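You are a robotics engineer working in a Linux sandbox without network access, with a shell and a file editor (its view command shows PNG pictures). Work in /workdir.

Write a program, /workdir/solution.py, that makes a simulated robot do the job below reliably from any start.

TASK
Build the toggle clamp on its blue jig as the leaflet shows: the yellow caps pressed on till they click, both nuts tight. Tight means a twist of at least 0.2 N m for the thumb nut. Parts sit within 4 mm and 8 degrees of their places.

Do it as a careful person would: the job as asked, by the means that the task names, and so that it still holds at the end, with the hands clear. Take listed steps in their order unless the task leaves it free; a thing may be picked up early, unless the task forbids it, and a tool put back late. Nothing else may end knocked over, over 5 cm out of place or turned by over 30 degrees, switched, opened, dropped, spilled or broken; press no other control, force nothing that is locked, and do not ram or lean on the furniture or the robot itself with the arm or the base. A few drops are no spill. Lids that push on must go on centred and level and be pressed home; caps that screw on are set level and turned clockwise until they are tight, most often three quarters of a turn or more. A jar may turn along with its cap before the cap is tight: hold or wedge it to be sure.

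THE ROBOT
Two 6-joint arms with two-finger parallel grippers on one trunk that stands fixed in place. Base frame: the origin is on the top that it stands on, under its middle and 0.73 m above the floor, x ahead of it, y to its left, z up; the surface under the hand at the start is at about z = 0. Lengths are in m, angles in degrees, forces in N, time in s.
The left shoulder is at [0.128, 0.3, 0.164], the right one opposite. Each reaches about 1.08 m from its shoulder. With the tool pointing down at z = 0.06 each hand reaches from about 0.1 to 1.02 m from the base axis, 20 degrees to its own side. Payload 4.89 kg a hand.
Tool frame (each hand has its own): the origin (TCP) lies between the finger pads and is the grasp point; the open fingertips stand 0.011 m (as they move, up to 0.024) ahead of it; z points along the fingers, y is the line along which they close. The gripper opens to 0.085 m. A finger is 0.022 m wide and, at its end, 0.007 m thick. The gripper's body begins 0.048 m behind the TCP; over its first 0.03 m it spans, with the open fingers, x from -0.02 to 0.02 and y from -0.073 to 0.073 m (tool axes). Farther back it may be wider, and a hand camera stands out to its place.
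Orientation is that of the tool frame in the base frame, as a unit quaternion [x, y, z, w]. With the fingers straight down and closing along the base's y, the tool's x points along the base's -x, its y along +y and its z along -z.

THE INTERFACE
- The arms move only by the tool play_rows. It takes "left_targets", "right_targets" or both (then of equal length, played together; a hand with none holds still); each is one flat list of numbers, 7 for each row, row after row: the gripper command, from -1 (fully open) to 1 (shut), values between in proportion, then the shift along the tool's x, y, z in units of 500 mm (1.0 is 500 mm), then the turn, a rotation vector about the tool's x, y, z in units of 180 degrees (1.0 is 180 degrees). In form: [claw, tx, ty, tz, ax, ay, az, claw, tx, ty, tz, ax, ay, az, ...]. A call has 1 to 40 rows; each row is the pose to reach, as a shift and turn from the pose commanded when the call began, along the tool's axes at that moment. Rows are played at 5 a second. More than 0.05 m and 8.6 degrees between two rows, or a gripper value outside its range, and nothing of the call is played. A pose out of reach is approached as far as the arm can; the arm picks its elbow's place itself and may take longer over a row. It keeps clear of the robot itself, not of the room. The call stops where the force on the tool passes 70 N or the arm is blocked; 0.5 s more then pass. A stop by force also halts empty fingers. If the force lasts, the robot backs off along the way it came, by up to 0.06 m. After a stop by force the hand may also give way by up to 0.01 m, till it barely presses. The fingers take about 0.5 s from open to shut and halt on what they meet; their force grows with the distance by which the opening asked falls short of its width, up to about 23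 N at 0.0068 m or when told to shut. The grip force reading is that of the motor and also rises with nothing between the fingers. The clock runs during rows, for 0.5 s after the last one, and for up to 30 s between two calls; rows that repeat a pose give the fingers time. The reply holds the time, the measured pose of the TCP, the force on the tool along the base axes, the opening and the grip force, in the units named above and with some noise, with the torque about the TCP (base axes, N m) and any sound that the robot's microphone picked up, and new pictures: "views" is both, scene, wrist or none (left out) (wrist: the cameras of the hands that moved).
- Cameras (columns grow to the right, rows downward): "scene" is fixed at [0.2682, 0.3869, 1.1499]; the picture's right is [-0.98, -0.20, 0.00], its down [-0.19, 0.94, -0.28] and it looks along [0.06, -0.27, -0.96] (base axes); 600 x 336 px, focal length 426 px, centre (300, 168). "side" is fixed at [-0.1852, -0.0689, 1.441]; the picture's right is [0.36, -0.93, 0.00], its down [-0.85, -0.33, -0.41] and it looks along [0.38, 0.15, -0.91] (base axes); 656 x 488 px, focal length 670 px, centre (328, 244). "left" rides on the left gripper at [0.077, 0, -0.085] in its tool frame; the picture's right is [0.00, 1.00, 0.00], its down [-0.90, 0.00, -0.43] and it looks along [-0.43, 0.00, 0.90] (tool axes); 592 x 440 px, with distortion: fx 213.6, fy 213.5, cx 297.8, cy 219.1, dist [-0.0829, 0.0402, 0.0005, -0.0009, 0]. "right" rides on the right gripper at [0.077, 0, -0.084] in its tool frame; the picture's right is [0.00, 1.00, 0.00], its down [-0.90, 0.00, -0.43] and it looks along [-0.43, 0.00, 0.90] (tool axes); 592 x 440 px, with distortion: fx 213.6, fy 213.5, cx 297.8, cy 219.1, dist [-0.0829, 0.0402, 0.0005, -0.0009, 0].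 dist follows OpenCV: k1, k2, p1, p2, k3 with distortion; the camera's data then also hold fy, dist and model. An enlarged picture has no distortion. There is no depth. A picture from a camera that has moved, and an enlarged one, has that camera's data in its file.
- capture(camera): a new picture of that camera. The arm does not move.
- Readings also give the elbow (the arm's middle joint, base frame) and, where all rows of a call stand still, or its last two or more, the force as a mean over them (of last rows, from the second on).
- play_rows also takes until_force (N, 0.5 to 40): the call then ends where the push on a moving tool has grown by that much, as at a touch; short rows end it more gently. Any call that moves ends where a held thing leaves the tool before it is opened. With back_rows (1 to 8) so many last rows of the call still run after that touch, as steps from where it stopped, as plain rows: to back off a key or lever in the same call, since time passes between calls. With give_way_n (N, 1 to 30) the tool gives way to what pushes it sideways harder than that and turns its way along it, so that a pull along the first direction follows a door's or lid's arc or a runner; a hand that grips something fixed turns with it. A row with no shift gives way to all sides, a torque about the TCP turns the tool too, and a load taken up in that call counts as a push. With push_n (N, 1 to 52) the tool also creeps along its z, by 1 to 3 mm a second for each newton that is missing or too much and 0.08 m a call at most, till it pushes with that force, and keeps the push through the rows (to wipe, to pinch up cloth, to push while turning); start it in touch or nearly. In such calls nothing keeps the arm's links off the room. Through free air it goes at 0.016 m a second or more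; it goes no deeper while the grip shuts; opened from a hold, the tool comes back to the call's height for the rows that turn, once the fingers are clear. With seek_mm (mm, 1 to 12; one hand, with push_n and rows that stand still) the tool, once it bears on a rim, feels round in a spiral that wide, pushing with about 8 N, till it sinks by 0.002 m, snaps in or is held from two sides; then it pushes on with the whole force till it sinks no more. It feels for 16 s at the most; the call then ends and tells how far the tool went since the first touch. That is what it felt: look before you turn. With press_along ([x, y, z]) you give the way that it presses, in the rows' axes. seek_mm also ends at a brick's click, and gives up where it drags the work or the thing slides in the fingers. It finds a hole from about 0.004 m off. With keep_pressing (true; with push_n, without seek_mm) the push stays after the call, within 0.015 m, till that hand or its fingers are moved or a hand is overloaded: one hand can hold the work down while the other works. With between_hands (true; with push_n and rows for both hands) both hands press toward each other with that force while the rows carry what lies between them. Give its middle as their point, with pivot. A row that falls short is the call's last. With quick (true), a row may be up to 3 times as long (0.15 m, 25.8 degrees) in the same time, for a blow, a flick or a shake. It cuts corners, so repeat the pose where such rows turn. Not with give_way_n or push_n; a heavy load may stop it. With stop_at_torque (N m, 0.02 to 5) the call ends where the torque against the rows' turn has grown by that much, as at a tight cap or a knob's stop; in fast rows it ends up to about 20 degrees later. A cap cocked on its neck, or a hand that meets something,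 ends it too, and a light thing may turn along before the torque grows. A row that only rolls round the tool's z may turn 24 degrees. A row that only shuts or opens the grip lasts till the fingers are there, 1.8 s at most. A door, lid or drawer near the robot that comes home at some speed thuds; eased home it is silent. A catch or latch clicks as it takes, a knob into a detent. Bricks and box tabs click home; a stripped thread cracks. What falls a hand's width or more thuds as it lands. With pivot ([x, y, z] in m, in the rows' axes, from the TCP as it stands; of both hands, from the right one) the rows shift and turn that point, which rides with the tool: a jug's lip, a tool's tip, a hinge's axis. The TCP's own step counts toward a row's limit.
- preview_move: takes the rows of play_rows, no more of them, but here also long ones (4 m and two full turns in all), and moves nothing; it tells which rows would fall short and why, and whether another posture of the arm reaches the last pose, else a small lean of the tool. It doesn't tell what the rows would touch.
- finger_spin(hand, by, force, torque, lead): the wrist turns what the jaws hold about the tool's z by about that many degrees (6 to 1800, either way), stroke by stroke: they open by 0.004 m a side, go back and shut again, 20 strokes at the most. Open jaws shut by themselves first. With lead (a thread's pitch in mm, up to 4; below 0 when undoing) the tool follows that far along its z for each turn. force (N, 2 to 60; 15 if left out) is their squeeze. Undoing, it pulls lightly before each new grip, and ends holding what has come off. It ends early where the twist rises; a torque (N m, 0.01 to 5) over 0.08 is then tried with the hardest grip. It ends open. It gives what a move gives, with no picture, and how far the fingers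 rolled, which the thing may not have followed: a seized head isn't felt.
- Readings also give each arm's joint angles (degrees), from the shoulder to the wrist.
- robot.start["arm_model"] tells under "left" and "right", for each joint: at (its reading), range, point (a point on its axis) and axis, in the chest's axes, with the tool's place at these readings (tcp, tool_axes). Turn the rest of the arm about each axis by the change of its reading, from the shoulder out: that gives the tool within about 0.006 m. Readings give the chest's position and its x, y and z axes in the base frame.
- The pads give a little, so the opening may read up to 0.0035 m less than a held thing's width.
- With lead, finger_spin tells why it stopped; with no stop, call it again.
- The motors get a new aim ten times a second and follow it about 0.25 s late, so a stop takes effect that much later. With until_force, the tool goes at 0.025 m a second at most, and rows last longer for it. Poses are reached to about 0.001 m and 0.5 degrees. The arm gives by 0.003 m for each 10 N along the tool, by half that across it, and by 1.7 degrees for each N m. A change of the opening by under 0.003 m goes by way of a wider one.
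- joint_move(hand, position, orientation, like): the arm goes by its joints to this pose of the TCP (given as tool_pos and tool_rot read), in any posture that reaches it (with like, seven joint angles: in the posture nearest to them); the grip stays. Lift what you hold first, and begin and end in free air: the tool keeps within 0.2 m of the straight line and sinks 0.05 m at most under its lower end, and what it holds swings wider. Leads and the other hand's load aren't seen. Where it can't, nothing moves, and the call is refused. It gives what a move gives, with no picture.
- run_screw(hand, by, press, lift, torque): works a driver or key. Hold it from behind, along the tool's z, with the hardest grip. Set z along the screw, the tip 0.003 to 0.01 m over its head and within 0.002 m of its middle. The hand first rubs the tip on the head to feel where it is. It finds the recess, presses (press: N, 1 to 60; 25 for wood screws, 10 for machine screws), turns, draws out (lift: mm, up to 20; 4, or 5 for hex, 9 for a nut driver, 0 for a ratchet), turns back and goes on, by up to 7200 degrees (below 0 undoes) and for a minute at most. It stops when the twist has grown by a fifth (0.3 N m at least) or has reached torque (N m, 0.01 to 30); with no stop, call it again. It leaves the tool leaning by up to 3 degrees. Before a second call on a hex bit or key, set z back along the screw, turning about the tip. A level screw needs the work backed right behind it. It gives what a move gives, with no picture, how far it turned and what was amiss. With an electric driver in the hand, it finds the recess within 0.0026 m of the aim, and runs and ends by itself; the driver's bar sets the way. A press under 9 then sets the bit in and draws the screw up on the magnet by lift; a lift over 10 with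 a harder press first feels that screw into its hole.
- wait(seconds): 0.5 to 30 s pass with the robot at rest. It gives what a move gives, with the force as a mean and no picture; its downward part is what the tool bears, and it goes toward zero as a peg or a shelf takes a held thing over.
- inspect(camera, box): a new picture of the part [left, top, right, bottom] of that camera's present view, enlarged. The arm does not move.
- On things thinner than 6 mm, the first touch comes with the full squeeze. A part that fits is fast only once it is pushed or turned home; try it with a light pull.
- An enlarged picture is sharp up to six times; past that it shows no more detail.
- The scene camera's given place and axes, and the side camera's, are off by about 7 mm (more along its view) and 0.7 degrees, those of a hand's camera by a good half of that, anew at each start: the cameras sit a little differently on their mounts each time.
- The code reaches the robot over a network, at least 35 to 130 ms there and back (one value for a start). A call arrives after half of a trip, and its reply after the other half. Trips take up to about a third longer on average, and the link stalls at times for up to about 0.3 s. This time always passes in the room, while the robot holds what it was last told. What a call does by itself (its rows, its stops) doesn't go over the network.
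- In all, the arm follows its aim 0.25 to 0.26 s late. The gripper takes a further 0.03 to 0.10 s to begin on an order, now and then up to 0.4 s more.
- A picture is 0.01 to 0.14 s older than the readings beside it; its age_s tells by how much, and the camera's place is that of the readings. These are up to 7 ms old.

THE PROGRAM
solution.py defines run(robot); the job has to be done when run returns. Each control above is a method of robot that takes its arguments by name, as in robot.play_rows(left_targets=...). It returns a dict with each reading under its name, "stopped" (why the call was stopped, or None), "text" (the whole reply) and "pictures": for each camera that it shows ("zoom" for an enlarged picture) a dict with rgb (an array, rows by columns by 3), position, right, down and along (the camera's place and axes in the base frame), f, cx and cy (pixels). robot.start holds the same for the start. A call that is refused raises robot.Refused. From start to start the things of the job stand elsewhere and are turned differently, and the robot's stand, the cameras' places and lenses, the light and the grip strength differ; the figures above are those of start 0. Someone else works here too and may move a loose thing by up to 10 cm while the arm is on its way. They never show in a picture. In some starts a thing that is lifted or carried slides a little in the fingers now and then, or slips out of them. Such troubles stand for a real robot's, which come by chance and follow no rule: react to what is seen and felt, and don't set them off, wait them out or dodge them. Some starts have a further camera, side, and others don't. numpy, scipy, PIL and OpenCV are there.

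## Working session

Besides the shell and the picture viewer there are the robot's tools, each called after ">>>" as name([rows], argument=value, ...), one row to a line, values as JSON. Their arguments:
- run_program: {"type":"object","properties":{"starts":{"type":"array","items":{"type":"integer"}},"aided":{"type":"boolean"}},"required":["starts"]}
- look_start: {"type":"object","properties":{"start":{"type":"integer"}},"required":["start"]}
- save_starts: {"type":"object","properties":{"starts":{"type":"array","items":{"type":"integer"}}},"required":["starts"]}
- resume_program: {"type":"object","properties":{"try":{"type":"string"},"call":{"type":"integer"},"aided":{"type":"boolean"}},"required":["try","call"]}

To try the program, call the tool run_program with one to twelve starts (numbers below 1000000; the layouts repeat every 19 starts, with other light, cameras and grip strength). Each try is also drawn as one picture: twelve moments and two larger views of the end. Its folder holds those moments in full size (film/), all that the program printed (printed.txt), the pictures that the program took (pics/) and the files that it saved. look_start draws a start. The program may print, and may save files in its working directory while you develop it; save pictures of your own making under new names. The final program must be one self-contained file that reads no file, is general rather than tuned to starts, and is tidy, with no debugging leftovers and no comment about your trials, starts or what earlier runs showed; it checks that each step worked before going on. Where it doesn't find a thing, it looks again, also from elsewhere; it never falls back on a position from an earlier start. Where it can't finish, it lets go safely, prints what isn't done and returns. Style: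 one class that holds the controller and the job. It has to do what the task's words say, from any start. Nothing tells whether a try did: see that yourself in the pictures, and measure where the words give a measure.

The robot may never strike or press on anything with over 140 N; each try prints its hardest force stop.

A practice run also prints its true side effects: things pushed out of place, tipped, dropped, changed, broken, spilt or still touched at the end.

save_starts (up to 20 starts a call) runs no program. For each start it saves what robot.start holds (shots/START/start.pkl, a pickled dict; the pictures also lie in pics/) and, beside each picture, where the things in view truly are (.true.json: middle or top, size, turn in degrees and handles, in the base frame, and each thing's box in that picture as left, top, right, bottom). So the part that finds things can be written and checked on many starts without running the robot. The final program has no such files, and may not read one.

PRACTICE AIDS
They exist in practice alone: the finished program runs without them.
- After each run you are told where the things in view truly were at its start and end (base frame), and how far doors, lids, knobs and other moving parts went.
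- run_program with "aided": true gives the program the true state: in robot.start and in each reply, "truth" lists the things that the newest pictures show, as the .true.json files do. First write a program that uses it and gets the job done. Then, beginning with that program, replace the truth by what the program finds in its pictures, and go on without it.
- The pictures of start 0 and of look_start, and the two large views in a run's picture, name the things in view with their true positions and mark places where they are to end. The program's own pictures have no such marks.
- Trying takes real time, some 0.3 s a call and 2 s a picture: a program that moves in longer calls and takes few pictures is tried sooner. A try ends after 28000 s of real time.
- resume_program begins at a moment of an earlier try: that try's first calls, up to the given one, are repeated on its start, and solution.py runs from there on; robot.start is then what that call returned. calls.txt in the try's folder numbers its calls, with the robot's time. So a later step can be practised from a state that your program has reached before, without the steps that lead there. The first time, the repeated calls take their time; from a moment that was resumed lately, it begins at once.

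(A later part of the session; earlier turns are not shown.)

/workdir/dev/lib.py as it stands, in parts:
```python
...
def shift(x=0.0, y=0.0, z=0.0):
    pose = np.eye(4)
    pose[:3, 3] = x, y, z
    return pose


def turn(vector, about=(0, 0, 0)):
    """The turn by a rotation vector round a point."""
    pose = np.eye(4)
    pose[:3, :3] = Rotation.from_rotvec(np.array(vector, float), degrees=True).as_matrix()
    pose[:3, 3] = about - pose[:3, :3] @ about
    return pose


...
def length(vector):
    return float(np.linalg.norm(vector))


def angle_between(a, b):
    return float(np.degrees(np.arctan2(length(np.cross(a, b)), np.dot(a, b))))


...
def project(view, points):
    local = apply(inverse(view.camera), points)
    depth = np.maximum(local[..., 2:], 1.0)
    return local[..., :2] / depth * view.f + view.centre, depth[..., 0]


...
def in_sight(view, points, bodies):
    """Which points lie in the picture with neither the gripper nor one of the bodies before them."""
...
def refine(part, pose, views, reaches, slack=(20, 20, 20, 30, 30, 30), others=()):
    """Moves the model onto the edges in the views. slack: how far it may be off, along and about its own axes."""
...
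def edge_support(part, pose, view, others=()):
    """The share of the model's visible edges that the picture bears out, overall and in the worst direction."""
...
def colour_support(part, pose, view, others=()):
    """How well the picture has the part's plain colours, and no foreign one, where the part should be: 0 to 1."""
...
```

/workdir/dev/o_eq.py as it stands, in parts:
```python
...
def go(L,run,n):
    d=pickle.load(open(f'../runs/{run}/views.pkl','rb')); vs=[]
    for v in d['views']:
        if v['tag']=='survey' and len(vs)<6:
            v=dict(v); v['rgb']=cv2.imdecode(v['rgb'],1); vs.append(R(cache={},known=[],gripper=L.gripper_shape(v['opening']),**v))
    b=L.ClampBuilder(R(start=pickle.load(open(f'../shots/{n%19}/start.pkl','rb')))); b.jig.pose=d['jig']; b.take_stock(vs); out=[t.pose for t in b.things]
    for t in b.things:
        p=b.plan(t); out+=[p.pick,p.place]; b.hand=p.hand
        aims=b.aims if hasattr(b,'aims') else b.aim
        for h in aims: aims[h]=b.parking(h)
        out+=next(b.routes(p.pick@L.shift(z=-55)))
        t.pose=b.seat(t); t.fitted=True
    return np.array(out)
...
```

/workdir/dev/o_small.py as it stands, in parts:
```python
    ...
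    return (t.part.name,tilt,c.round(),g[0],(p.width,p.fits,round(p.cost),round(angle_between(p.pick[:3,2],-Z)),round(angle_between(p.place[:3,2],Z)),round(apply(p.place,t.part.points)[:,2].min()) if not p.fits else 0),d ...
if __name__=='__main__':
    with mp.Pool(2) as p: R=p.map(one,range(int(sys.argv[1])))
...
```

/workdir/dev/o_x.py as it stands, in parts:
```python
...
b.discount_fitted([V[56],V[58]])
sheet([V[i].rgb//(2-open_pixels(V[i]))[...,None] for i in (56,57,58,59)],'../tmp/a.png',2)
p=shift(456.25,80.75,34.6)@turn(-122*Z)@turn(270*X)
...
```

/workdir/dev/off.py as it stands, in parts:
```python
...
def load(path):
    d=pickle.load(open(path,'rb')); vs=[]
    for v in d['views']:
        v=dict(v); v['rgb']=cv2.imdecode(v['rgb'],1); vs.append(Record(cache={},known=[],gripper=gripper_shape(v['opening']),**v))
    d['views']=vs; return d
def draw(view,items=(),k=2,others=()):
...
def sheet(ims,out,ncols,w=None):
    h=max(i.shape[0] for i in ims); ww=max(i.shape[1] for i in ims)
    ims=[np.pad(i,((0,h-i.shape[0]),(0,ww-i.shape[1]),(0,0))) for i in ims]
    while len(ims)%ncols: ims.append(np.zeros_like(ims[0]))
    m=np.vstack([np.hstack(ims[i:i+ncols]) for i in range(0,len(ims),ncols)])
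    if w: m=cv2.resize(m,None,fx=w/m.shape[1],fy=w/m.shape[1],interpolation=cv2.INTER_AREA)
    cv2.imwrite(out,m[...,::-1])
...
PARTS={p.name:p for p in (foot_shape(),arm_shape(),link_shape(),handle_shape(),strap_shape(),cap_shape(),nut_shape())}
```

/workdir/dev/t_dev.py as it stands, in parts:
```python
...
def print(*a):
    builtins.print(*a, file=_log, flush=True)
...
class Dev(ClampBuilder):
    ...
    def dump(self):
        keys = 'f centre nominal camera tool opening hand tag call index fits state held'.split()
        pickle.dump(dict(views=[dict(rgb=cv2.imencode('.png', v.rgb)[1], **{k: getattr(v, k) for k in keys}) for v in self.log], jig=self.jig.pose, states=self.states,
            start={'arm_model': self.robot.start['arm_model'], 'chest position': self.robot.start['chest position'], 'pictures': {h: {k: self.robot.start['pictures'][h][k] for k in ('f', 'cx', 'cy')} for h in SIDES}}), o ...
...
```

```bash
cd /workdir; for s in 83 90 86; do echo == $s; sed 's/  */ /g; s/\[ /[/g; s/\.0\b//g' runs/032_start$s/log.txt | grep -v "^stock foot\|load v.* True 0.[6-9]\|fit v.*\(pick\|examine\).* 0\.[6-9][0-9] \[[^]]*\] \[" | cut -c1-130; done
```

```text
== 83
 truth [([397, -320, 17], 0, 0), ([260, -152, 17], 13, 0)]
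 [64] grasp left nut left fits False cost 37 yaw -180 lean 45 w 25.5 True
 [74] PUT DOWN left nut [283. -200. 17.] y-3.2 t0
 TUMBLED left nut
[74] t=143.1 real=239 == left nut
 truth [([397, -320, 17], 0, 0), ([299, -201, 17], -5, 180)]
 [78] fit v18 examine left nut 1 [286. -196.1 12.7] y176.1 t22 0.13 [0.17] [0.32 -0.19 0.93]
 truth [([397, -320, 17], 0, 0), ([299, -201, 17], -5, 180)]
 [89] grasp left nut left fits False cost 61.5 yaw -180 lean 45 w 24.7 True
 [99] PUT DOWN left nut [313. -200. 17.] y163.4 t0
 truth [([397, -320, 17], 0, 0), ([310, -196, 22], 94, 90)]
 [103] fit v22 examine left nut 1 [316.1 -198. 12. ] y162.3 t165.5 0.13 [0.19] [-0.24 0.08 -0.97]
 [103] fit v22 examine left nut 13 [312.4 -197.6 25.6] y-73.3 t64.6 0.51 [0.53] [0.07 0.9 0.43]
 truth [([397, -320, 17], 0, 0), ([310, -196, 22], 94, 90)]
 [106] fit v23 examine left nut 1 [312.6 -195.3 21.7] y-65.2 t75.9 0.37 [0.42 0.38] [0.07 0.97 0.24]
 [106] fit v23 examine left nut 25 [309.9 -196.7 22.1] y-85.1 t90.7 0.50 [0.73 0.3 ] [-0.81 0.59 -0.01]
 [109] fit v24 pick left nut 1 [309.8 -196.7 22.1] y-85.7 t90.3 0.40 [0.73 0.23 0.26] [-0.82 0.57 -0.01]
 truth [([397, -320, 17], 0, 0), ([310, -196, 22], 94, 90)]
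 [112] search v25 left nut [311.7 -196.9 22.6] y-2.3 t47.9
 truth [([397, -320, 17], 0, 0), ([310, -196, 22], 94, 90)]
 [115] fit v26 examine left nut 1 [308.6 -187.6 6. ] y170.4 t72.9 0.13 [0.38] [0.95 0.07 0.29]
 [122] grasp left nut left fits False cost 22.5 yaw 4 lean 15 w 25.4 True
 [125] load v28 True 0.46 [0.14 -0.53 7.01] [0.97 32.38 0.8 ] w 25.4
 [131] PUT DOWN left nut [313. -200. 17.] y-60.1 t0
 truth [([397, -320, 17], 0, 0), ([324, -196, 17], 41, 0)]
 [134] fit v29 examine left nut 1 [312.8 -199.4 12.3] y-61.3 t21.1 0.11 [0.14] [0.05 -0.36 0.93]
 [141] grasp left nut left fits True cost 0.1 yaw 90 lean 1 w 25.6 True
 [150] PUT DOWN left nut [313. -200. 17.] y30 t0
 RECOVERED left nut
 truth [([159, -158, 6], -25, 0), ([162, 67, 6], -120, 0)]
 [165] grasp left cap left fits False cost 53.1 yaw -30 lean 45 w 15.8 True
 [175] PUT DOWN left cap [283. -260. 16.2] y-22.1 t0
 TUMBLED left cap
[175] t=382.9 real=510 == left cap
 truth [([279, -250, 18], 120, 90), ([162, 67, 6], -120, 0)]
 [178] fit v35 examine left cap 1 [280.7 -260.7 2.1] y-3.6 t68 0.16 [0.51] [-0.81 0.45 0.37]
 [189] grasp left cap left fits False cost 25.1 yaw -149 lean 0 w 16.1 True
 [199] PUT DOWN left cap [283. -260. 16.2] y-30.8 t0
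 truth [([286, -256, 16], -19, 0), ([162, 67, 6], -120, 0)]
 [211] grasp left cap left fits True cost 0.1 yaw 150 lean 1 w 16.1 True
 [220] PUT DOWN left cap [283. -260. 16.2] y-30 t0
 RECOVERED left cap
 truth [([397, -320, 17], 0, 0), ([313, -201, 17], 42, 0)]
 [226] fit v43 pick right nut 1 [396.8 -320. 17.4] y-7.1 t0.5 0.52 [0.89 0.15] [0. 0.01 1. ]
 TUMBLED right nut
[226] t=485.3 real=634 == right nut
 truth [([397, -320, 17], 0, 0), ([313, -201, 17], 42, 0)]
 [231] search v44 right nut [396.6 -320.6 15.3] y-0.2 t8
 truth [([397, -320, 17], 0, 0), ([313, -201, 17], 42, 0)]
 [241] grasp right nut left fits True cost 0.2 yaw 150 lean 1 w 24.6 True
 [250] PUT DOWN right nut [403. -290. 17.] y0 t0
 RECOVERED right nut
 truth [([284, -260, 16], -6, 0), ([162, 67, 6], -120, 0)]
 [266] grasp right cap left fits False cost 53.6 yaw 60 lean 45 w 16.1 True
 [275] PUT DOWN right cap [313.1 210. 16.2] y-58.8 t0
 TUMBLED right cap
[275] t=561.5 real=720 == right cap
 truth [([284, -260, 16], -6, 0), ([298, 196, 16], 37, 180)]
 [278] fit v52 examine right cap 1 [310.9 204.3 23.5] y-57.2 t16.1 0.00 [0.] [0.23 0.15 0.96]
 [278] fit v52 examine right cap 5 [366.9 239.6 17.5] y89.6 t84.8 0.05 [0.05] [-0.07 -0.99 0.09]
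 truth [([284, -260, 16], -6, 0), ([298, 196, 16], 37, 180)]
 [281] search v53 right cap None
 truth [([284, -260, 16], -6, 0), ([298, 196, 16], 37, 180)]
 [309] fit v60 examine right cap 1 [292.8 199.1 7.6] y-23.6 t49.9 0.18 [0.37] [-0.46 0.61 0.64]
 [309] fit v60 examine right cap 13 [294.4 196.2 17.9] y-164.4 t176.4 0.44 [0.44] [-0.06 -0.02 -1. ]
 truth [([284, -260, 16], -6, 0), ([298, 196, 16], 37, 180)]
 [313] fit v61 examine right cap 1 [297.6 196.4 17.6] y178.7 t0.5 0.27 [0.26 0.31] [0. 0.01 1. ]
 [313] fit v61 examine right cap 25 [297.6 196.4 17.6] y171.8 t0.3 0.38 [0.44 0.36] [0. 0.01 1. ]
 truth [([284, -260, 16], -6, 0), ([298, 196, 16], 37, 180)]
 [338] fit v68 examine right cap 1 [423. -88.1 30.5] y2.9 t37.7 0.44 [0.5] [-0.4 0.46 0.79]
 [338] fit v68 examine right cap 1 [423.5 -92.7 41.1] y2.9 t23 0.00 [0.] [-0.16 0.36 0.92]
 truth [([284, -260, 16], -6, 0), ([298, 196, 16], 37, 180)]
 [363] fit v75 examine right cap 1 [370.2 111.9 25.3] y-0.4 t43.9 0.00 [0.] [0.11 -0.68 0.72]
 [363] fit v75 examine right cap 13 [379.1 108.5 28.3] y74.5 t94.2 0.17 [0.2] [0.34 -0.94 -0.07]
FAILED the right cap was not found
end 366 779.8 1183 cpu 502
== 90
 truth [([189, -262, 7], -53, 0), ([197, -351, 7], 129, 0)]
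 NO PLAN left nut [196.7 -350.8 7.2] y179.6 t1.8
 TUMBLED left nut
[54] t=105 real=165 == left nut
 truth [([189, -262, 7], -53, 0), ([197, -351, 7], 129, 0)]
 [61] fit v17 pick left nut 1 [197.5 -351.9 6.3] y-178.5 t8.9 0.36 [0.83 0. ] [-0.06 0.14 0.99]
 truth [([189, -262, 7], -53, 0), ([172, -434, 7], 130, 0)]
 [64] search v18 left nut [170.7 -435.3 6.8] y-1.3 t15
 NO PLAN left nut [170.7 -435.3 6.8] y-1.3 t15
 truth [([189, -262, 7], -53, 0), ([172, -434, 7], 130, 0)]
 [78] grasp left nut right fits False cost 31.7 yaw 180 lean 30 w 25.8 True
 [85] PUT DOWN left nut [282.7 -249.7 17. ] y60.1 t0
 truth [([189, -262, 7], -53, 0), ([285, -247, 17], -175, 0)]
 [95] grasp left nut right fits True cost 0.1 yaw -60 lean 1 w 25.2 True
 [104] PUT DOWN left nut [282.7 -249.7 17. ] y60 t0
 RECOVERED left nut
 truth [([219, -151, 16], -117, 0), ([303, -325, 16], -175, 0)]
 [110] fit v26 pick left cap 1 [219.1 -150.8 16.4] y-2.1 t0.1 0.51 [0.93 0.1 ] [0. -0. 1.]
 TUMBLED left cap
[110] t=216.1 real=287 == left cap
 truth [([219, -151, 16], -117, 0), ([303, -325, 16], -175, 0)]
 [113] search v27 left cap [219.6 -151.6 16.6] y0.3 t10.5
 truth [([219, -151, 16], -117, 0), ([303, -325, 16], -175, 0)]
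 [123] grasp left cap right fits True cost 0 yaw 30 lean 0 w 15.6 True
 [132] PUT DOWN left cap [342.8 -219.8 16.2] y-30 t0
 RECOVERED left cap
 truth [([189, -262, 7], -53, 0), ([283, -250, 17], -177, 0)]
 [143] grasp right nut right fits False cost 25.9 yaw 30 lean 44 w 25.5 True
 [153] PUT DOWN right nut [372.7 -279.8 17. ] y61 t0
 TUMBLED right nut
[153] t=282.5 real=349 == right nut
 truth [([371, -283, 22], -119, 90), ([283, -250, 17], -177, 0)]
 [157] fit v34 examine right nut 1 [376.2 -273.4 -2.3] y65.2 t37.4 0.10 [0.47] [-0.12 0.6 0.79]
 [157] fit v34 examine right nut 13 [366.3 -281.4 24.1] y-88.5 t50 0.48 [0.5] [-0.68 -0.35 0.64]
 truth [([371, -283, 22], -119, 90), ([283, -250, 17], -177, 0)]
 [160] fit v35 examine right nut 1 [367.2 -280.2 20.8] y-96.2 t45 0.40 [0.44 0.37] [-0.59 -0.39 0.71]
 [160] fit v35 examine right nut 25 [366.9 -280.3 19.9] y-100 t39.8 0.41 [0.42 0.42] [-0.43 -0.47 0.77]
 truth [([371, -283, 22], -119, 90), ([283, -250, 17], -177, 0)]
 [163] search v36 right nut [372.3 -284. 22.5] y-59.7 t44.4
 truth [([371, -283, 22], -119, 90), ([283, -250, 17], -177, 0)]
 [166] fit v37 examine right nut 1 [374.3 -284.4 24.3] y-60.2 t64.7 0.43 [0.43] [0.9 0.11 0.43]
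 truth [([371, -283, 22], -119, 90), ([283, -250, 17], -177, 0)]
 [170] fit v38 examine right nut 1 [372. -279.8 24. ] y60.8 t94.8 0.41 [0.48 0.36] [0.05 1. -0.08]
 [170] fit v38 examine right nut 25 [368.9 -281.5 21.7] y138.8 t47.4 0.45 [0.46 0.44] [0.73 -0.08 0.68]
 [174] fit v39 pick right nut 1 [368.9 -281.4 21.8] y139.8 t48.2 0.46 [0.48 0.41 0.49] [0.74 -0.09 0.67]
 [178] grasp right nut right fits True cost 11.1 yaw -51 lean 48 w 25.4 True
 [181] load v40 True 0.45 [5.3 -0.46 1.23] [2.39 5.48 0.74] w 25.4
 [187] PUT DOWN right nut [372.7 -279.8 17. ] y179.9 t0
 RECOVERED right nut
 truth [([342, -220, 16], -135, 0), ([303, -325, 16], -175, 0)]
 [198] fit v43 pick right cap 1 [303.1 -324.7 16.1] y8.1 t0.2 0.50 [0.91 0.6 0. ] [0. -0. 1.]
 TUMBLED right cap
[198] t=386.5 real=473 == right cap
 truth [([342, -220, 16], -135, 0), ([303, -325, 16], -175, 0)]
 [201] search v44 right cap [303.1 -323.8 16.4] y-7.1 t10.3
 truth [([342, -220, 16], -135, 0), ([303, -325, 16], -175, 0)]
 [212] grasp right cap right fits True cost 0.1 yaw -150 lean 0 w 16.1 True
 [221] PUT DOWN right cap [312.6 -339.7 16.2] y-180 t0
 RECOVERED right cap
end 223 430.4 517 cpu 139
== 86
 truth [([222, -326, 17], -80, 0), ([399, -148, 17], -88, 0)]
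 [63] grasp left nut left fits False cost 37.4 yaw -150 lean 45 w 25.2 True
 [73] PUT DOWN left nut [293. -230. 17.] y-84.7 t0
 TUMBLED left nut
[73] t=136.1 real=260 == left nut
 truth [([222, -326, 17], -80, 0), ([308, -221, 17], 123, 180)]
 [77] fit v18 examine left nut 1 [294. -228.2 14.6] y-88.8 t18.6 0.05 [0.06] [-0.09 0.31 0.95]
 [90] grasp left nut left fits False cost 59 yaw -30 lean 44 w 25.3 True
 [99] PUT DOWN left nut [293. -230. 17.] y-76.7 t0
 truth [([222, -326, 17], -80, 0), ([291, -227, 22], 82, 90)]
 [103] fit v22 examine left nut 1 [295.9 -220. 0.9] y-67.4 t16.8 0.10 [0.33] [-0.23 -0.18 0.96]
 [110] grasp left nut left fits False cost 24.5 yaw -8 lean 1 w 25.9 True
 [112] STOP play_rows stopped in row 5 (left hand): the held thing left the tool; the commanded pose is now the measured one
 [112] LOST left nut [288.5 -226.9 100.7] [291.2 -227.7 21.5] y-99.3 t91
 [112] PUT DOWN left nut [291.2 -227.7 21.5] y-99.3 t91
 truth [([222, -326, 17], -80, 0), ([310, -231, 17], 13, 0)]
 [115] fit v24 examine left nut 1 [290.2 -233.6 16.6] y-94.8 t88 0.00 [0.] [0.68 0.74 0.03]
 [122] grasp left nut left fits True cost 0.1 yaw -120 lean 0 w 25.4 True
 [131] PUT DOWN left nut [323. -230. 17.] y0 t0
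 RECOVERED left nut
 truth [([249, -369, 6], 84, 0), ([386, -206, 16], 92, 0)]
 [138] fit v28 pick left cap 1 [385.9 -205.8 16.2] y-168 t0.1 0.46 [0.91 0. ] [0. 0. 1.]
 TUMBLED left cap
[138] t=302.4 real=458 == left cap
 truth [([249, -369, 6], 84, 0), ([386, -206, 16], 92, 0)]
 [141] search v29 left cap [385.1 -206.4 16.6] y-0.5 t10.5
 truth [([249, -369, 6], 84, 0), ([386, -206, 16], 92, 0)]
 [152] grasp left cap left fits True cost 0.1 yaw 90 lean 0 w 15.8 True
 [161] PUT DOWN left cap [383. -199.9 16.2] y-0 t0
 RECOVERED left cap
 truth [([222, -326, 17], -80, 0), ([324, -230, 17], 17, 0)]
 [174] grasp right nut left fits False cost 25.1 yaw -1 lean 45 w 24.9 True
 [184] PUT DOWN right nut [233. -290. 17.] y-143.6 t0
 TUMBLED right nut
[184] t=383.4 real=548 == right nut
 truth [([237, -290, 22], -171, 90), ([324, -230, 17], 17, 0)]
 [187] fit v36 examine right nut 1 [226.2 -293.9 -5. ] y-147.1 t18.9 0.08 [0.41] [-0.3 0.11 0.95]
 [197] grasp right nut left fits False cost 23 yaw 101 lean 47 w 25.6 True
 [199] STOP play_rows stopped in row 9 (left hand): the held thing left the tool; the commanded pose is now the measured one
 [199] LOST right nut [301.4 -276.5 96.8] [304.3 -291.8 23. ] y10.9 t91.5
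 [199] PUT DOWN right nut [304.3 -291.8 23. ] y10.9 t91.5
 truth [([265, -315, 17], 32, 0), ([324, -230, 17], 17, 0)]
 [202] search v38 right nut [264.2 -314.6 15.2] y0.1 t8.7
 truth [([265, -315, 17], 32, 0), ([324, -230, 17], 17, 0)]
 [212] grasp right nut left fits True cost 0.1 yaw 60 lean 0 w 24.8 True
 [223] PUT DOWN right nut [263. -290. 17.] y180 t0
 RECOVERED right nut
 NO PLAN right cap [250.5 -366.6 9.2] y0.5 t6.1
 truth [([249, -369, 6], 84, 0), ([384, -200, 16], 99, 0)]
 NO PLAN right cap [249.3 -369.4 6.3] y-174.8 t0.2
 TUMBLED right cap
[226] t=453.9 real=635 == right cap
 truth [([249, -369, 6], 84, 0), ([384, -200, 16], 99, 0)]
 [238] grasp right cap left fits True cost 2.9 yaw -90 lean 0 w 15.4 True
 [247] PUT DOWN right cap [233. -230. 16.2] y-150 t0
 RECOVERED right cap
end 250 496.4 678 cpu 224
```

```bash
cd /workdir/dev && cat > o_v.py <<'E'
from off import *
def tpose(v,part,near):
    c,y,t=min(((1000*np.array(c),y,t) for n,c,y,t in v.state['truth'] if n.split()[-1]==part.name),key=lambda x:length(x[0]-near))
    return c,y,t
if __name__=='__main__':
    ims=[]
    for run,ids in (('032_start83',(22,23,24,26,27,28,43,60,61)),('032_start90',(26,34,35,38,39,40,43)),('032_start86',(22,23,28,36))):
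        d=load(f'../runs/{run}/views.pkl')
        for i in ids:
            v=d['views'][i]; items=[(PARTS[n.split()[-1]],p) for n,p in v.fits[-1:]]
            im=draw(v,items,k=1); cv2.putText(im,f'{run[-2:]} v{i} {v.tag}',(5,25),0,0.9,(255,0,0),2); ims.append(im)
    sheet(ims,'../tmp/a.png',5,1900)
E
python o_v.py; sed -n 1,330p p3_vision.py
```

```text
# ---------------------------------------------------------------- seeing
# A view holds an undistorted picture, its camera's pose, the gripper that stands in front of it,
# and the known bodies whose edges are not to be taken for those of another part.

COLOURS = ("yellow", "red", "blue", "black", "steel")
UNSEEN = 38  # what a cue is worth, out of 255, where the picture doesn't show the room


def project(view, points):
    local = apply(inverse(view.camera), points)
    depth = np.maximum(local[..., 2:], 1.0)
    return local[..., :2] / depth * view.f + view.centre, depth[..., 0]


def on_level(view, pixels, z):
    """Where the rays through these pixels meet the height z."""
    rays = np.c_[(np.asarray(pixels, float) - view.centre) / view.f, np.ones(len(pixels))] @ view.camera[:3, :3].T
    eye = view.camera[:3, 3]
    return eye + rays * (z - eye[2]) / np.minimum(rays[:, 2:], -0.3)


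def toward_camera(view, part, pose, rise):
    """The pose moved along the line of sight, so that it rises by that much."""
    way = view.camera[:3, 3] - apply(pose, part.centre)
    return shift(*way / way[2] * rise) @ pose


def smoothed(view, step):
    if step not in view.cache:
        view.cache[step] = cv2.GaussianBlur(view.rgb.astype(np.float32), (0, 0), 0.65 * step)
    return view.cache[step]


def sample(image, pixels):
    pixels = pixels.astype(np.float32)
    return cv2.remap(image, pixels[..., 0], pixels[..., 1], cv2.INTER_LINEAR, borderMode=cv2.BORDER_REPLICATE)


def open_pixels(view):
    """1 where the picture shows the room, 0 at its rim, on the gripper and on the edges of the known bodies."""
    if "open" not in view.cache:
        height, width = view.rgb.shape[:2]
        mask, eye = np.zeros((height, width), np.uint8), view.camera[:3, 3]
        mask[2:-2, 2:-2] = 1
        for solid in view.gripper.solids:
            corners = [(*corner, z) for corner in solid.outline for z in (solid.low[2], solid.high[2])]
            pixels = project(view, apply(view.tool @ solid.frame, corners))[0]
            cv2.fillConvexPoly(mask, cv2.convexHull(np.clip(pixels, -9000, 9000).astype(np.int32)), 0)
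        mask = cv2.erode(mask, np.ones((7, 7), np.uint8))
        for part, pose in view.known:
            edges = all_edges(part.solids, apply(inverse(pose), eye))
            edges = edges[in_sight(view, apply(pose, edges[:, :3]), view.known)]
            starts, depths = project(view, apply(pose, edges[:, :3] - 2 * edges[:, 3:6]))
            ends = project(view, apply(pose, edges[:, :3] + 2 * edges[:, 3:6]))[0]
            for (start, end), depth in zip(np.stack([starts, ends], 1).round().astype(int).tolist(), depths):
                cv2.line(mask, start, end, 0, int(2.5 + view.f / depth))
        view.cache["open"] = mask
    return view.cache["open"]


def in_sight(view, points, bodies):
    """Which points lie in the picture with neither the gripper nor one of the bodies before them."""
    pixels = project(view, points)[0]
    seen = (pixels > 3).all(1) & (pixels < np.array(view.rgb.shape[1::-1]) - 4).all(1)
    for part, pose in [(view.gripper, view.tool), *bodies]:
        if seen.any():
            seen[seen] = ~hidden(part.solids, pose, points[seen], view.camera[:3, 3])
    return seen


def visible_edges(view, part, pose, others=()):
    """The part's edges that this view shows, and their share of those that an open view would show."""
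    eye = view.camera[:3, 3]
    edges = all_edges(part.solids, apply(inverse(pose), eye))
    edges = edges[~hidden(part.solids, pose, apply(pose, edges[:, :3]), eye)]
    seen = in_sight(view, apply(pose, edges[:, :3]), others)
    if view.known:
        seen &= sample(open_pixels(view), project(view, apply(pose, edges[None, :, :3]))[0])[0] > 0
    return edges[seen], edges[seen, 6].sum() / edges[:, 6].sum()


def nearest_edges(view, pose, edges, reach):
    """Searches across each model edge, reach mm to either side, for an edge in the picture."""
    points = apply(pose, edges[:, :3])
    pixels, depth = project(view, points)
    ways = unit(project(view, points + 0.1 * edges[:, 3:6] @ pose[:3, :3].T)[0] - pixels)
    normals = ways[:, ::-1] * [1, -1]
    scale = view.f / np.median(depth)
    span = min(max(1.3, reach * scale), 40)
    step = max(1, int(span / 7))
    count = int(np.ceil(span / step)) + 2
    across = np.arange(-count, count + 1) * step
    line = pixels[:, None] + normals[:, None] * across[:, None]
    profile = sum(sample(smoothed(view, step), line + ways[:, None] * aside * step) for aside in (-1.5, 0, 1.5)) / 3
    slope = np.linalg.norm(profile[:, 2:] - profile[:, :-2], axis=2) / 2
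    before, peak, after = slope[:, :-2], slope[:, 1:-1], slope[:, 2:]
    vertex = 0.5 * (before - after) / np.minimum(before - 2 * peak + after, -1e-6)
    offsets = across[2:-2] + step * np.clip(vertex, -1, 1)
    contrast = np.where((peak >= before) & (peak > after), peak, 0)
    best = np.arange(len(edges)), (contrast / (contrast + 10) * np.exp(-0.8 * (offsets / span) ** 2)).argmax(1)
    slant = np.c_[normals, -(normals * (pixels - view.centre)).sum(1) / view.f] * (view.f / scale / depth)[:, None]
    return Record(points=points, offset=offsets[best] / scale, contrast=contrast[best], weight=edges[:, 6],
                  across=slant @ view.camera[:3, :3].T, reach=span / scale, pixel=1 / scale)


def motion_rows(found, pivot):
    """How a shift and a turn about the pivot move the model across its edges in the picture."""
    return np.c_[found.across, np.radians(np.cross(found.points - pivot, found.across))]


def solve_robustly(rows, founds, stiffness, pull):
    """The step that best closes the gaps between model and picture, with outliers set aside."""
    offsets = np.concatenate([found.offset for found in founds])
    trust = np.concatenate([found.weight * found.contrast / (found.contrast + 8) / max(0.3, found.pixel) ** 2
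                            for found in founds])
    spread = np.concatenate([np.full(len(found.offset), 0.5 * found.reach) for found in founds])
    step = np.zeros(rows.shape[1])
    for _ in range(4):
        weighted = rows.T * trust / (1 + ((offsets - rows @ step) / spread) ** 2) ** 2
        step = np.linalg.solve(weighted @ rows + stiffness, weighted @ offsets + pull)
    return step


def refine(part, pose, views, reaches, slack=(20, 20, 20, 30, 30, 30), others=()):
    """Moves the model onto the edges in the views. slack: how far it may be off, along and about its own axes."""
    axes = np.kron(np.eye(2), pose[:3, :3])
    prior = axes @ np.diag(1 / np.array(slack, float) ** 2) @ axes.T
    first, edges = pose, None
    for index, reach in enumerate(reaches):
        if index % 3 == 0:
            edges = [visible_edges(view, part, pose, others)[0] for view in views]
        founds = [nearest_edges(view, pose, seen, reach) for view, seen in zip(views, edges) if len(seen) > 8]
        if not founds:
            break
        pivot = apply(pose, part.centre)
        strayed = np.r_[apply(first, part.centre) - pivot, rotation_vector(first @ inverse(pose))]
        damping = np.diag([0.3, 0.3, 0.3, 0.05, 0.05, 0.05]) * min(reach, 2)
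        step = solve_robustly(np.vstack([motion_rows(found, pivot) for found in founds]), founds,
                              prior + damping, prior @ strayed)
        pose = shift(*step[:3]) @ turn(step[3:], pivot) @ pose
    return pose


def edge_support(part, pose, view, others=()):
    """The share of the model's visible edges that the picture bears out, overall and in the worst direction."""
    edges, share = visible_edges(view, part, pose, others)
    if len(edges) <= 8:
        return 0.0
    found = nearest_edges(view, pose, edges, 0.6)
    near = np.exp(-0.5 * (found.offset / max(0.3, 0.6 * found.pixel)) ** 2)
    borne = near * found.contrast ** 2 / (found.contrast ** 2 + 3 ** 2)
    normals = unit(found.across @ view.camera[:3, :2])
    weights = found.weight * (circle((0, 0), 1)[:20:2] @ normals.T) ** 4
    worst = (weights @ borne / np.maximum(weights.sum(1), 0.03 * found.weight.sum())).min()
    return float(np.sqrt(np.average(borne, weights=found.weight) * worst)) * min(1.0, share / 0.3)


def colour_map(view, colour):
    """How well each pixel has one of the kit's colours, 0 to 255."""
    if colour not in view.cache:
        red, green, blue = smoothed(view, 1).transpose(2, 0, 1)
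        top = np.maximum(np.maximum(red, green), blue) + 10
        shade = top / np.percentile(top[::8, ::8], 70)
        warmth, chill = (np.minimum(red, green) - blue) / top, (blue - red) / top
        yellow, scarlet = ramp(warmth, 0.12, 0.26), ramp((red - green) / top, 0.3, 0.45)
        match = {"yellow": yellow * (1 - scarlet), "red": scarlet, "blue": ramp(chill, 0.15, 0.28),
                 "black": (1 - yellow) * (1 - scarlet) * ramp(shade, 0.85, 0.6),
                 "steel": ramp(warmth, 0.4, 0.25) * (1 - scarlet) * ramp(chill, 0.4, 0.25) * ramp(shade, 0.2, 0.35)}
        view.cache.update({name: (255 * value).astype(np.uint8) for name, value in match.items()})
    return view.cache[colour]


def colour_probes(part, colour, pose, count):
    """Points just inside the part that should show this colour. Steel counts only on top: its sides mirror colours."""
    faces = part.probes[colour]
    upward = faces[:, 3:] @ pose[2, :3]
    faces = faces[upward > (0.8 * upward.max() if colour == "steel" else 0.4)]
    return (faces[:, :3] - 2 * faces[:, 3:])[np.linspace(0, len(faces) - 1, count).astype(int)]


def colour_support(part, pose, view, others=()):
    """How well the picture has the part's plain colours, and no foreign one, where the part should be: 0 to 1."""
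    support, image = 1.0, smoothed(view, 1)
    body = apply(pose, thinned(part.points, 150))
    foreign = sum(sample(colour_map(view, colour), project(view, body[None])[0])[0] / 255
                  for colour in {"yellow", "red"} - set(part.probes))
    support *= ramp(np.mean(foreign * in_sight(view, body, others)), 0.55, 0.25)
    for colour in part.probes:
        points = apply(pose, colour_probes(part, colour, pose, 100))
        glare = sample(image, project(view, points[None])[0])[0].min(1) > 210
        points = points[in_sight(view, points, others) & ~(glare & (colour == "yellow"))]
        if len(points) < 8:
            support *= 0.8
            continue
        pixels, depth = project(view, points[None])
        steps = np.eye(2) * 0.8 * view.f / np.median(depth)
        slopes = [sample(image, pixels + step) - sample(image, pixels - step) for step in steps]
        plain = ramp(np.median(np.linalg.norm(slopes, axis=(0, 3))) - part.grain, 42, 0)
        support *= min(1.0, sample(colour_map(view, colour), pixels).mean() / 165) * plain
    return support


def likeness(part, pose, view, others=()):
    return edge_support(part, pose, view, others) * colour_support(part, pose, view, others)


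def cue_maps(view, window, cell, z):
    """Maps of a level window of the room: how clearly an edge in each of 8 directions, and each colour, shows."""
    key = (*window, cell, z)
    if key not in view.cache:
        x0, y0, columns, rows = window
        ys, xs = (np.mgrid[:2 * rows, :2 * columns] - 0.5) * cell / 2
        pixels, depth = project(view, np.dstack([xs + x0, ys + y0, np.full(xs.shape, z)]))
        image = sample(smoothed(view, max(1, int(cell / 2 * view.f / np.median(depth)))), pixels)
        dx, dy = (cv2.Sobel(image, cv2.CV_32F, *order) / 8 for order in ((1, 0), (0, 1)))
        xx, yy, xy = (np.einsum("ijk,ijk->ij", a, b) for a, b in ((dx, dx), (dy, dy), (dx, dy)))
        power, shown = xx + yy + 1e-6, sample(open_pixels(view), pixels) > 0
        clear = 255 * np.sqrt(power) / (np.sqrt(power) + 3)
        maps = {colour: sample(colour_map(view, colour), pixels) for colour in COLOURS}
        for way in range(8):
            c, s = np.float32([np.cos(way * np.pi / 8), np.sin(way * np.pi / 8)])
            maps[way] = (clear * ((xx * s * s + yy * c * c - 2 * xy * s * c) / power) ** 4).astype(np.uint8)
        view.cache[key] = {cue: cv2.dilate(np.where(shown, value, UNSEEN), np.ones((2, 2), np.uint8))[1::2, 1::2].copy()
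                           for cue, value in maps.items()}
    return view.cache[key]


def scope_round(middle, reach, cell):
    """Where a search looks: on the level of a point and this far round it, in steps of cell."""
    return Record(middle=np.array(middle, float), reach=reach, cell=cell)


def all_tilts(part):
    """Tilts that are spread evenly over the ways in which a part can lie, short of standing on end."""
    angles = np.linspace(0, 180, 9) if part.period == 0 else np.degrees(np.arccos(np.linspace(1, -1, 70)))
    tilts = [apply(turn(137.5 * index * Z), angle * X) for index, angle in enumerate(angles)]
    return [tilt for tilt in tilts if np.ptp(part.points @ turn(tilt)[2, :3]) < 35 + part.radius / 2]


def match_outline(view, part, tilt, scope):
    """Poses of a part that lies at this tilt within the scope, the best first, found by sliding its cues about."""
    (height, width), level, cell = view.rgb.shape[:2], scope.middle[2], scope.cell
    corners = on_level(view, [(0, 0), (width, 0), (0, height), (width, height)], level)[:, :2]
    corners = np.clip(corners, scope.middle[:2] - scope.reach, scope.middle[:2] + scope.reach)
    low = corners.min(0) // cell * cell
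    columns, rows = ((corners.max(0) - low) // cell).astype(int)
    if min(columns, rows) * cell < 40:
        return
    lying = turn(tilt) @ shift(*-part.centre)
    lying = shift(z=level - apply(lying, part.points)[:, 2].min()) @ lying
    eye = part.centre + 1000 * lying[2, :3]
    edges = all_edges(part.solids, eye)
    edges = edges[~hidden(part.solids, np.eye(4), edges[:, :3], eye) & (np.abs(edges[:, 3:6] @ lying[2, :3]) < 0.8)]
    parallels = np.abs(edges[:, 3:6] @ edges[:, 3:6].T) ** 16 @ edges[:, 6] ** 2
    share = np.cumsum(edges[:, 6] ** 2 / np.sqrt(parallels))
    edges = edges[np.searchsorted(share, (np.arange(90) + 0.5) * share[-1] / 90)]
    probes = [(colour, point) for colour in part.probes
              for point in colour_probes(part, colour, lying, 12 if colour == "steel" else 30)]
    period, margin = part.period if abs(lying[2, 2]) > 0.999 else 360, int(part.radius / cell) + 2
    best, best_yaw, padded = np.zeros((rows, columns), np.uint16), np.zeros((rows, columns)), {}
    for yaw in np.arange(0, max(period, 1), min(15, np.degrees(1.8 * cell / part.radius))):
        pose = turn(yaw * Z) @ lying
        points, ways = apply(pose, [*edges[:, :3], *(point for _, point in probes)]), edges[:, 3:6] @ pose[:3, :3].T
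        directions = np.round(np.arctan2(ways[:, 1], ways[:, 0]) * 8 / np.pi) % 8
        cells = np.round(points / (cell, cell, 4)).astype(int) + (margin, margin, 0)
        total = np.zeros((rows, columns), np.uint16)
        for (column, row, z), cue in zip(cells.tolist(), directions.tolist() + [colour for colour, _ in probes]):
            if (z, cue) not in padded:
                cue_map = cue_maps(view, (*low, columns, rows), cell, 4 * z)[cue]
                padded[z, cue] = np.pad(cue_map, margin, constant_values=UNSEEN).astype(np.uint16)
            total += padded[z, cue][row:row + rows, column:column + columns]
        best_yaw[total > best] = yaw
        np.maximum(best, total, out=best)
    peaks = np.argwhere(best == cv2.dilate(best, np.ones((7, 7), np.uint8)))
    for row, column in peaks[np.argsort(-1.0 * best[tuple(peaks.T)])][:40]:
        yield shift(*(low + cell * np.array([column, row]))) @ turn(best_yaw[row, column] * Z) @ lying


def calibrate_camera(jig, pose, views):
    """Fits the level jig's pose and the error of the camera's mount together. Returns both."""
    mount, first = inverse(views[0].nominal) @ views[0].camera, pose
    prior = np.diag(1 / np.array([20, 20, 0.005, 0.001, 0.001, 5, 6, 6, 6, 1, 1, 1]) ** 2)
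    for reach in (12, 10, 8, 6, 5, 4, 3, 2, 1.5, 1, 0.7, 0.5, 0.5):
        pivot, founds, rows = apply(pose, jig.centre), [], []
        for view in views:
            edges = visible_edges(view, jig, pose)[0]
            if len(edges) > 8:
                founds.append(nearest_edges(view, pose, edges, reach))
                camera_rows = motion_rows(founds[-1], view.camera[:3, 3]) @ np.kron(np.eye(2), view.camera[:3, :3])
                rows.append(np.c_[motion_rows(founds[-1], pivot), -camera_rows])
        if not founds:
            break
        strayed = np.r_[apply(first, jig.centre) - pivot, rotation_vector(first @ inverse(pose)),
                        -mount[:3, 3], -rotation_vector(mount)]
        step = solve_robustly(np.vstack(rows), founds, prior, prior @ strayed)
        pose = shift(*step[:3]) @ turn(step[3:6], pivot) @ pose
        mount = mount @ shift(*step[6:9]) @ turn(step[9:])
        for view in views:
            view.camera = view.nominal @ mount
    return pose, mount
```

View /workdir/tmp/a.png

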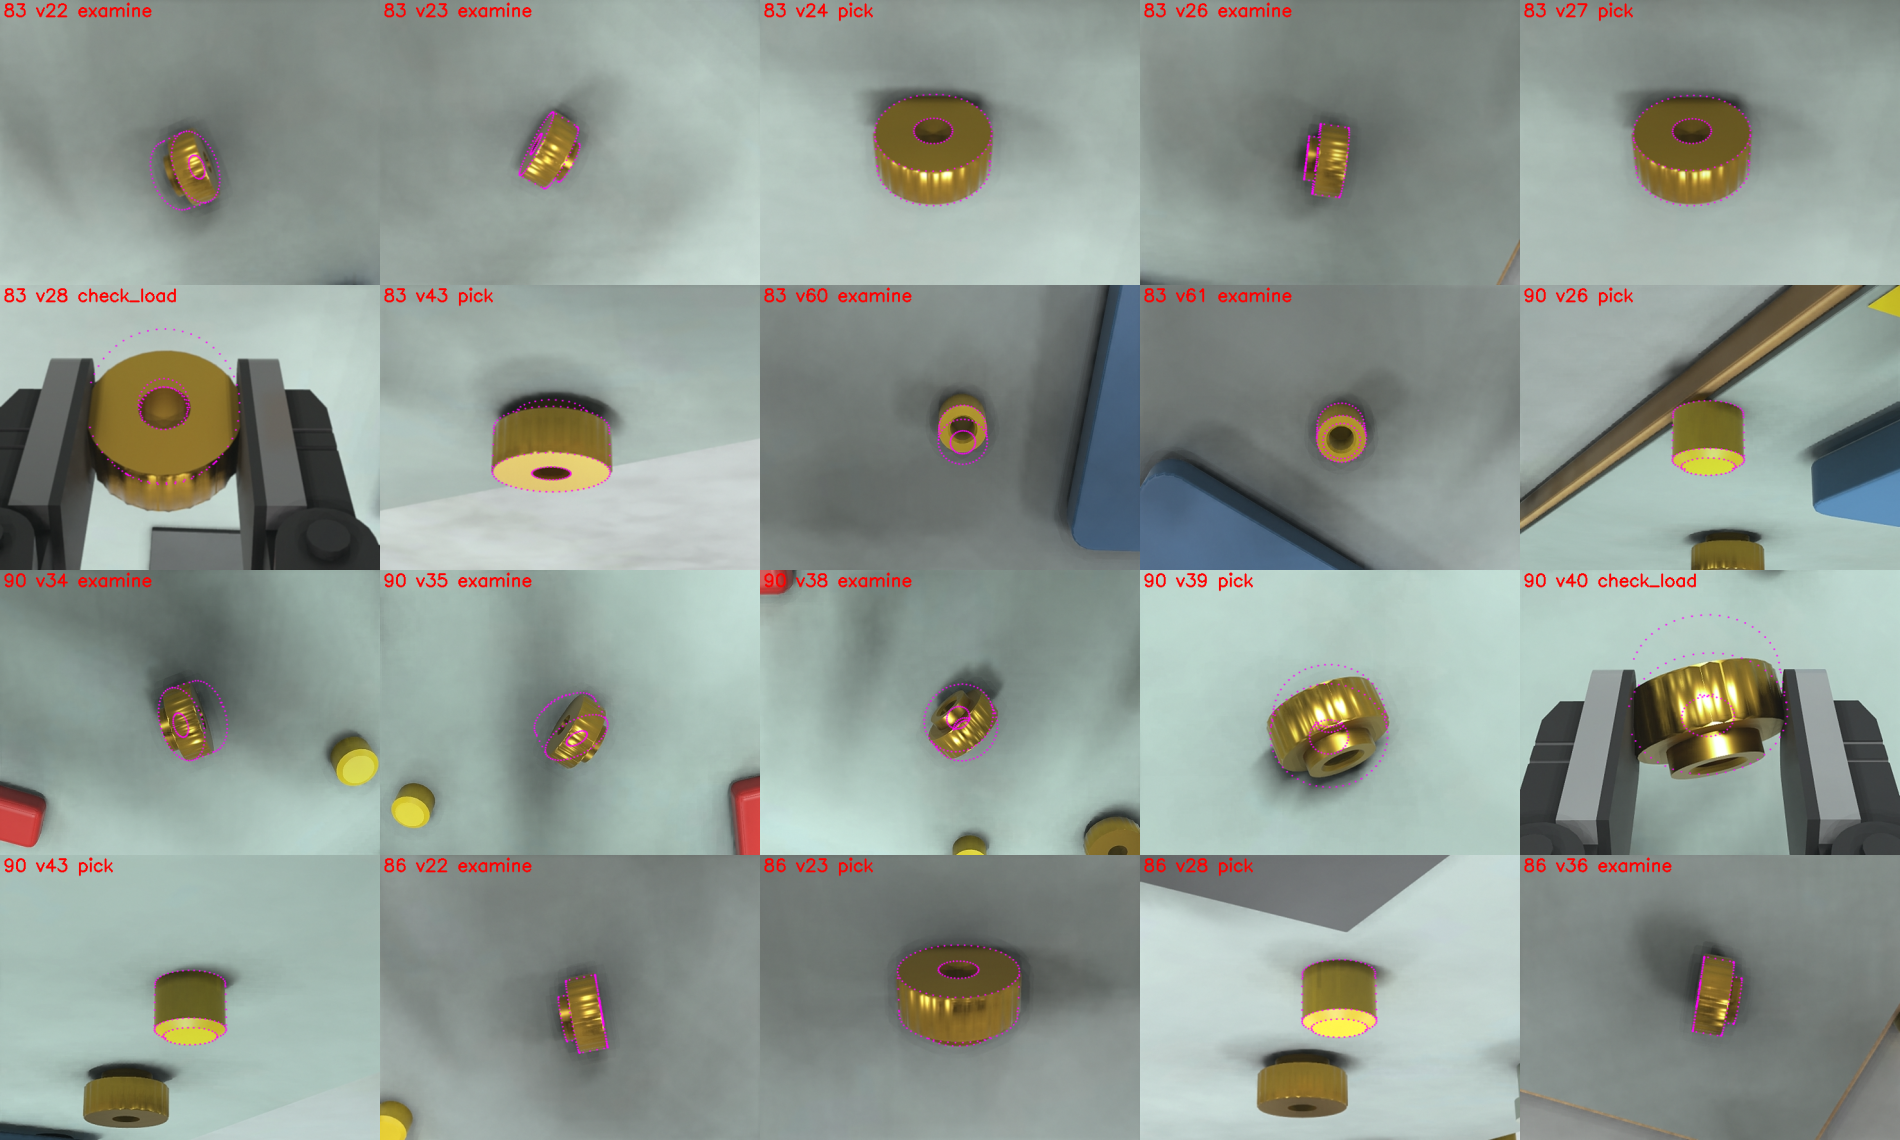

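```bash
cd /workdir/dev && cat o_replay.py | head -60; cat > o_set.py <<'E'
from off import *
from o_v import tpose
out=[]
for run in sorted(glob.glob('../runs/032_*')+glob.glob('../runs/021_*')+glob.glob('../runs/020_*')):
    try: d=load(run+'/views.pkl')
    except Exception as e: print(run,e); continue
    eps={}
    for v in d['views']:
        if v.tag not in ('examine','pick','locate') or 'truth' not in v.state: continue
        for n,c,y,t in v.state['truth']:
            name=n.split()[-1]
            if name not in ('nut','cap') or c is None: continue
            c=1000*np.array(c); px=project(v,c[None])[0][0]
            if (np.abs(px-(296,220))<(240,170)).all() and in_sight(v,c[None],())[0] and (t>20 or (v.tag=='pick' and v.camera[2,2]>-0.6)):
                eps.setdefault((name,tuple(c.round()),t),[]).append(v)
    for (name,c,t),vs in eps.items():
        part=PARTS[name]; close=[v for v in vs if v.tag!='locate']
        if not close: continue
        fits=[]
        for yaw in range(0,360,20) if 10<t<170 else (0,):
            p=shift(*c)@turn(yaw*Z)@turn(t*X)@shift(*-part.centre)
            p=refine(part,p,close,(3,2,1.5,1,0.7,0.5),(0.7,0.7,0.7,10,10,10))
            if abs(angle_between(p[:3,2],Z)-t)<6: fits.append((np.mean([edge_support(part,p,v) for v in close]),p))
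        if not fits: print('nofit',run,name,c,t); continue
        s,p=max(fits,key=lambda f:f[0])
        print(run[8:],name,c,t,' '.join(f'{v.tag[0]}{v.index}:{edge_support(part,p,v):.2f}/{colour_support(part,p,v):.2f}' for v in vs))
        out.append((run,name,p,t,[v.index for v in vs]))
pickle.dump(out,open('../tmp/small.pkl','wb'))
E
python o_set.py | sed 's/np.float64//g'
```

```text
# o_replay.py RUN part first last : refits the logged examine / pick / locate views with the present code
from off import *
cv2.setNumThreads(1)
run,name,lo,hi=sys.argv[1],sys.argv[2],int(sys.argv[3]),int(sys.argv[4]); d=load(f'../runs/{run}/views.pkl'); s=int(run.split('start')[1].split('_')[0])%19
b=ClampBuilder(Record(start=pickle.load(open(f'../shots/{s}/start.pkl','rb')))); prev=[]
for v in d['views'][lo:hi+1]:
    if v.tag not in ('examine','pick','locate'): prev=[]; continue
    for n,t in b.named.items(): t.pose=v.state[n]; t.fitted=n=='jig' or n in v.state['fitted']
    t=b.named[v.fits[-1][0]] if v.fits else next(t for t in b.things if t.part.name==name and not t.fitted)
    if t.part.name!=name: continue
    part=t.part; T=[(1000*np.array(c),tl) for n,c,y,tl in v.state['truth'] if n.split()[-1]==name]; t0=time.time()
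    if v.tag=='locate':
        for o in b.things:
            if o.part is part: o.pose=None if not o.fitted else o.pose
        p=b.search(t,[v]); k=-1; prev=[]
        if p is not None: k=max(c[1] for f in range(4) for c in v.cache.get((part.name,f),[]) if c[0] is p)
    else:
        p,k=b.best_fit(t,[t.pose],[v])
        if k<0.68 and v.tag=='examine': p,k=b.best_fit(t,[p,*b.guesses(t,v)],[v])
    if p is None: print(v.index,v.tag,'none'); continue
    c=apply(p,part.centre); e,tl=min(((length(c-x),tl) for x,tl in T),default=(-1,-1))
    print(v.index,v.tag,c.round(),f'tilt {angle_between(p[:3,2],Z):.0f}/{tl} off {e:.0f} k {k:.2f}','TRUE' if e<10 else 'false',f'{time.time()-t0:.0f}s',flush=True)
    v.cache.clear()
021_start22 cap ((305.0), (-12.0), (59.0)) 0 p85:0.81/0.00
021_start22 nut ((187.0), (-143.0), (17.0)) 0 p85:0.72/1.00
021_start22 nut ((271.0), (-53.0), (32.0)) 180 l91:0.60/0.05 l103:0.60/1.00 e104:0.58/1.00 e105:0.62/1.00 l106:0.54/1.00 e107:0.59/1.00 p109:0.68/1.00 l110:0.54/1.00 e111:0.40/1.00 e112:0.68/1.00 l113:0.50/1.00 e114:0.58/1.00 e115:0.55/1.00 p116:0.66/1.00 l117:0.57/1.00 e126:0.62/1.00 e127:0.58/1.00 p128:0.65/1.00 p129:0.68/1.00 l130:0.55/1.00 e153:0.63/1.00 p154:0.65/1.00 e155:0.61/1.00 l162:0.59/1.00
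021_start22 nut ((279.0), (-102.0), (32.0)) 180 l103:0.62/1.00 e105:0.63/1.00 l106:0.53/1.00 e107:0.65/1.00 e108:0.63/1.00 p109:0.78/1.00 l110:0.58/1.00 e111:0.56/1.00 l113:0.47/1.00 e114:0.67/1.00 e115:0.53/1.00 p116:0.77/1.00 l117:0.61/1.00 e126:0.65/1.00 e127:0.53/1.00 l130:0.63/1.00 e155:0.69/1.00 p156:0.67/1.00 p157:0.64/1.00
021_start22 nut ((266.0), (-204.0), (22.0)) 90 e159:0.63/1.00 p160:0.79/0.00 p161:0.72/0.49 l162:0.60/0.76 e163:0.51/0.06 e164:0.74/1.00 e187:0.70/0.00 e188:0.74/1.00
021_start23 nut ((177.0), (-59.0), (7.0)) 0 p77:0.57/1.00
021_start23 nut ((345.0), (-179.0), (17.0)) 180 l89:0.39/1.00 e90:0.66/1.00 p91:0.49/1.00 l92:0.50/1.00 e93:0.70/1.00 p94:0.51/1.00 l95:0.50/1.00 e96:0.64/1.00 p97:0.47/1.00 l98:0.49/1.00 l109:0.48/1.00 l117:0.41/1.00 l120:0.47/1.00 l123:0.31/1.00
021_start26 nut ((397.0), (-320.0), (17.0)) 0 p43:0.61/1.00
021_start26 nut ((360.0), (-136.0), (22.0)) 90 l86:0.62/1.00 e87:0.69/1.00 e88:0.70/1.00 p89:0.82/1.00 p90:0.80/0.48
021_start26 nut ((382.0), (-226.0), (17.0)) 180 l92:0.68/1.00 e93:0.62/1.00 e94:0.66/1.00 p95:0.63/0.00 l96:0.59/1.00 e97:0.69/1.00 p98:0.73/1.00
021_start26 nut ((368.0), (-127.0), (20.0)) 39 l104:0.65/1.00 e105:0.92/1.00 p106:0.84/1.00
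032_start83 cap ((159.0), (-158.0), (6.0)) 0 p16:0.91/0.00
032_start83 nut ((260.0), (-152.0), (17.0)) 0 p16:0.89/0.47
032_start83 nut ((299.0), (-201.0), (17.0)) 180 e18:0.63/1.00 e19:0.66/1.00 p20:0.78/0.78
032_start83 nut ((310.0), (-196.0), (22.0)) 90 e22:0.66/1.00 e23:0.67/0.18 p24:0.83/0.13 l25:0.49/1.00 e26:0.73/1.00 p27:0.82/0.62
032_start83 cap ((279.0), (-250.0), (18.0)) 90 e35:0.82/1.00 p36:0.76/1.00 p37:0.87/1.00
032_start83 nut ((397.0), (-320.0), (17.0)) 0 p43:0.90/0.32
032_start83 cap ((298.0), (196.0), (16.0)) 180 e52:0.77/0.13 l53:0.72/0.09 e60:0.77/0.36 e61:0.81/0.44
032_start86 nut ((399.0), (-148.0), (17.0)) 0 p16:0.87/1.00
032_start86 nut ((308.0), (-221.0), (17.0)) 180 e18:0.63/1.00 p19:0.81/0.52 p20:0.74/1.00
032_start86 nut ((291.0), (-227.0), (22.0)) 90 e22:0.66/1.00 p23:0.81/1.00
032_start86 cap ((386.0), (-206.0), (16.0)) 0 p28:0.95/0.26
032_start86 nut ((324.0), (-230.0), (17.0)) 0 p28:0.83/1.00
032_start86 nut ((237.0), (-290.0), (22.0)) 90 e36:0.62/1.00 p37:0.78/1.00
032_start90 nut ((172.0), (-434.0), (7.0)) 0 p20:0.81/1.00
032_start90 cap ((219.0), (-151.0), (16.0)) 0 p26:0.94/0.00
032_start90 nut ((371.0), (-283.0), (22.0)) 90 e34:0.64/0.00 e35:0.83/0.00 l36:0.58/1.00 e37:0.65/0.00 e38:0.72/0.00 p39:0.77/0.00
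032_start90 cap ((303.0), (-325.0), (16.0)) 0 p42:0.95/0.00 p43:0.92/0.00
032_start90 nut ((283.0), (-250.0), (17.0)) 0 p43:0.81/1.00
```

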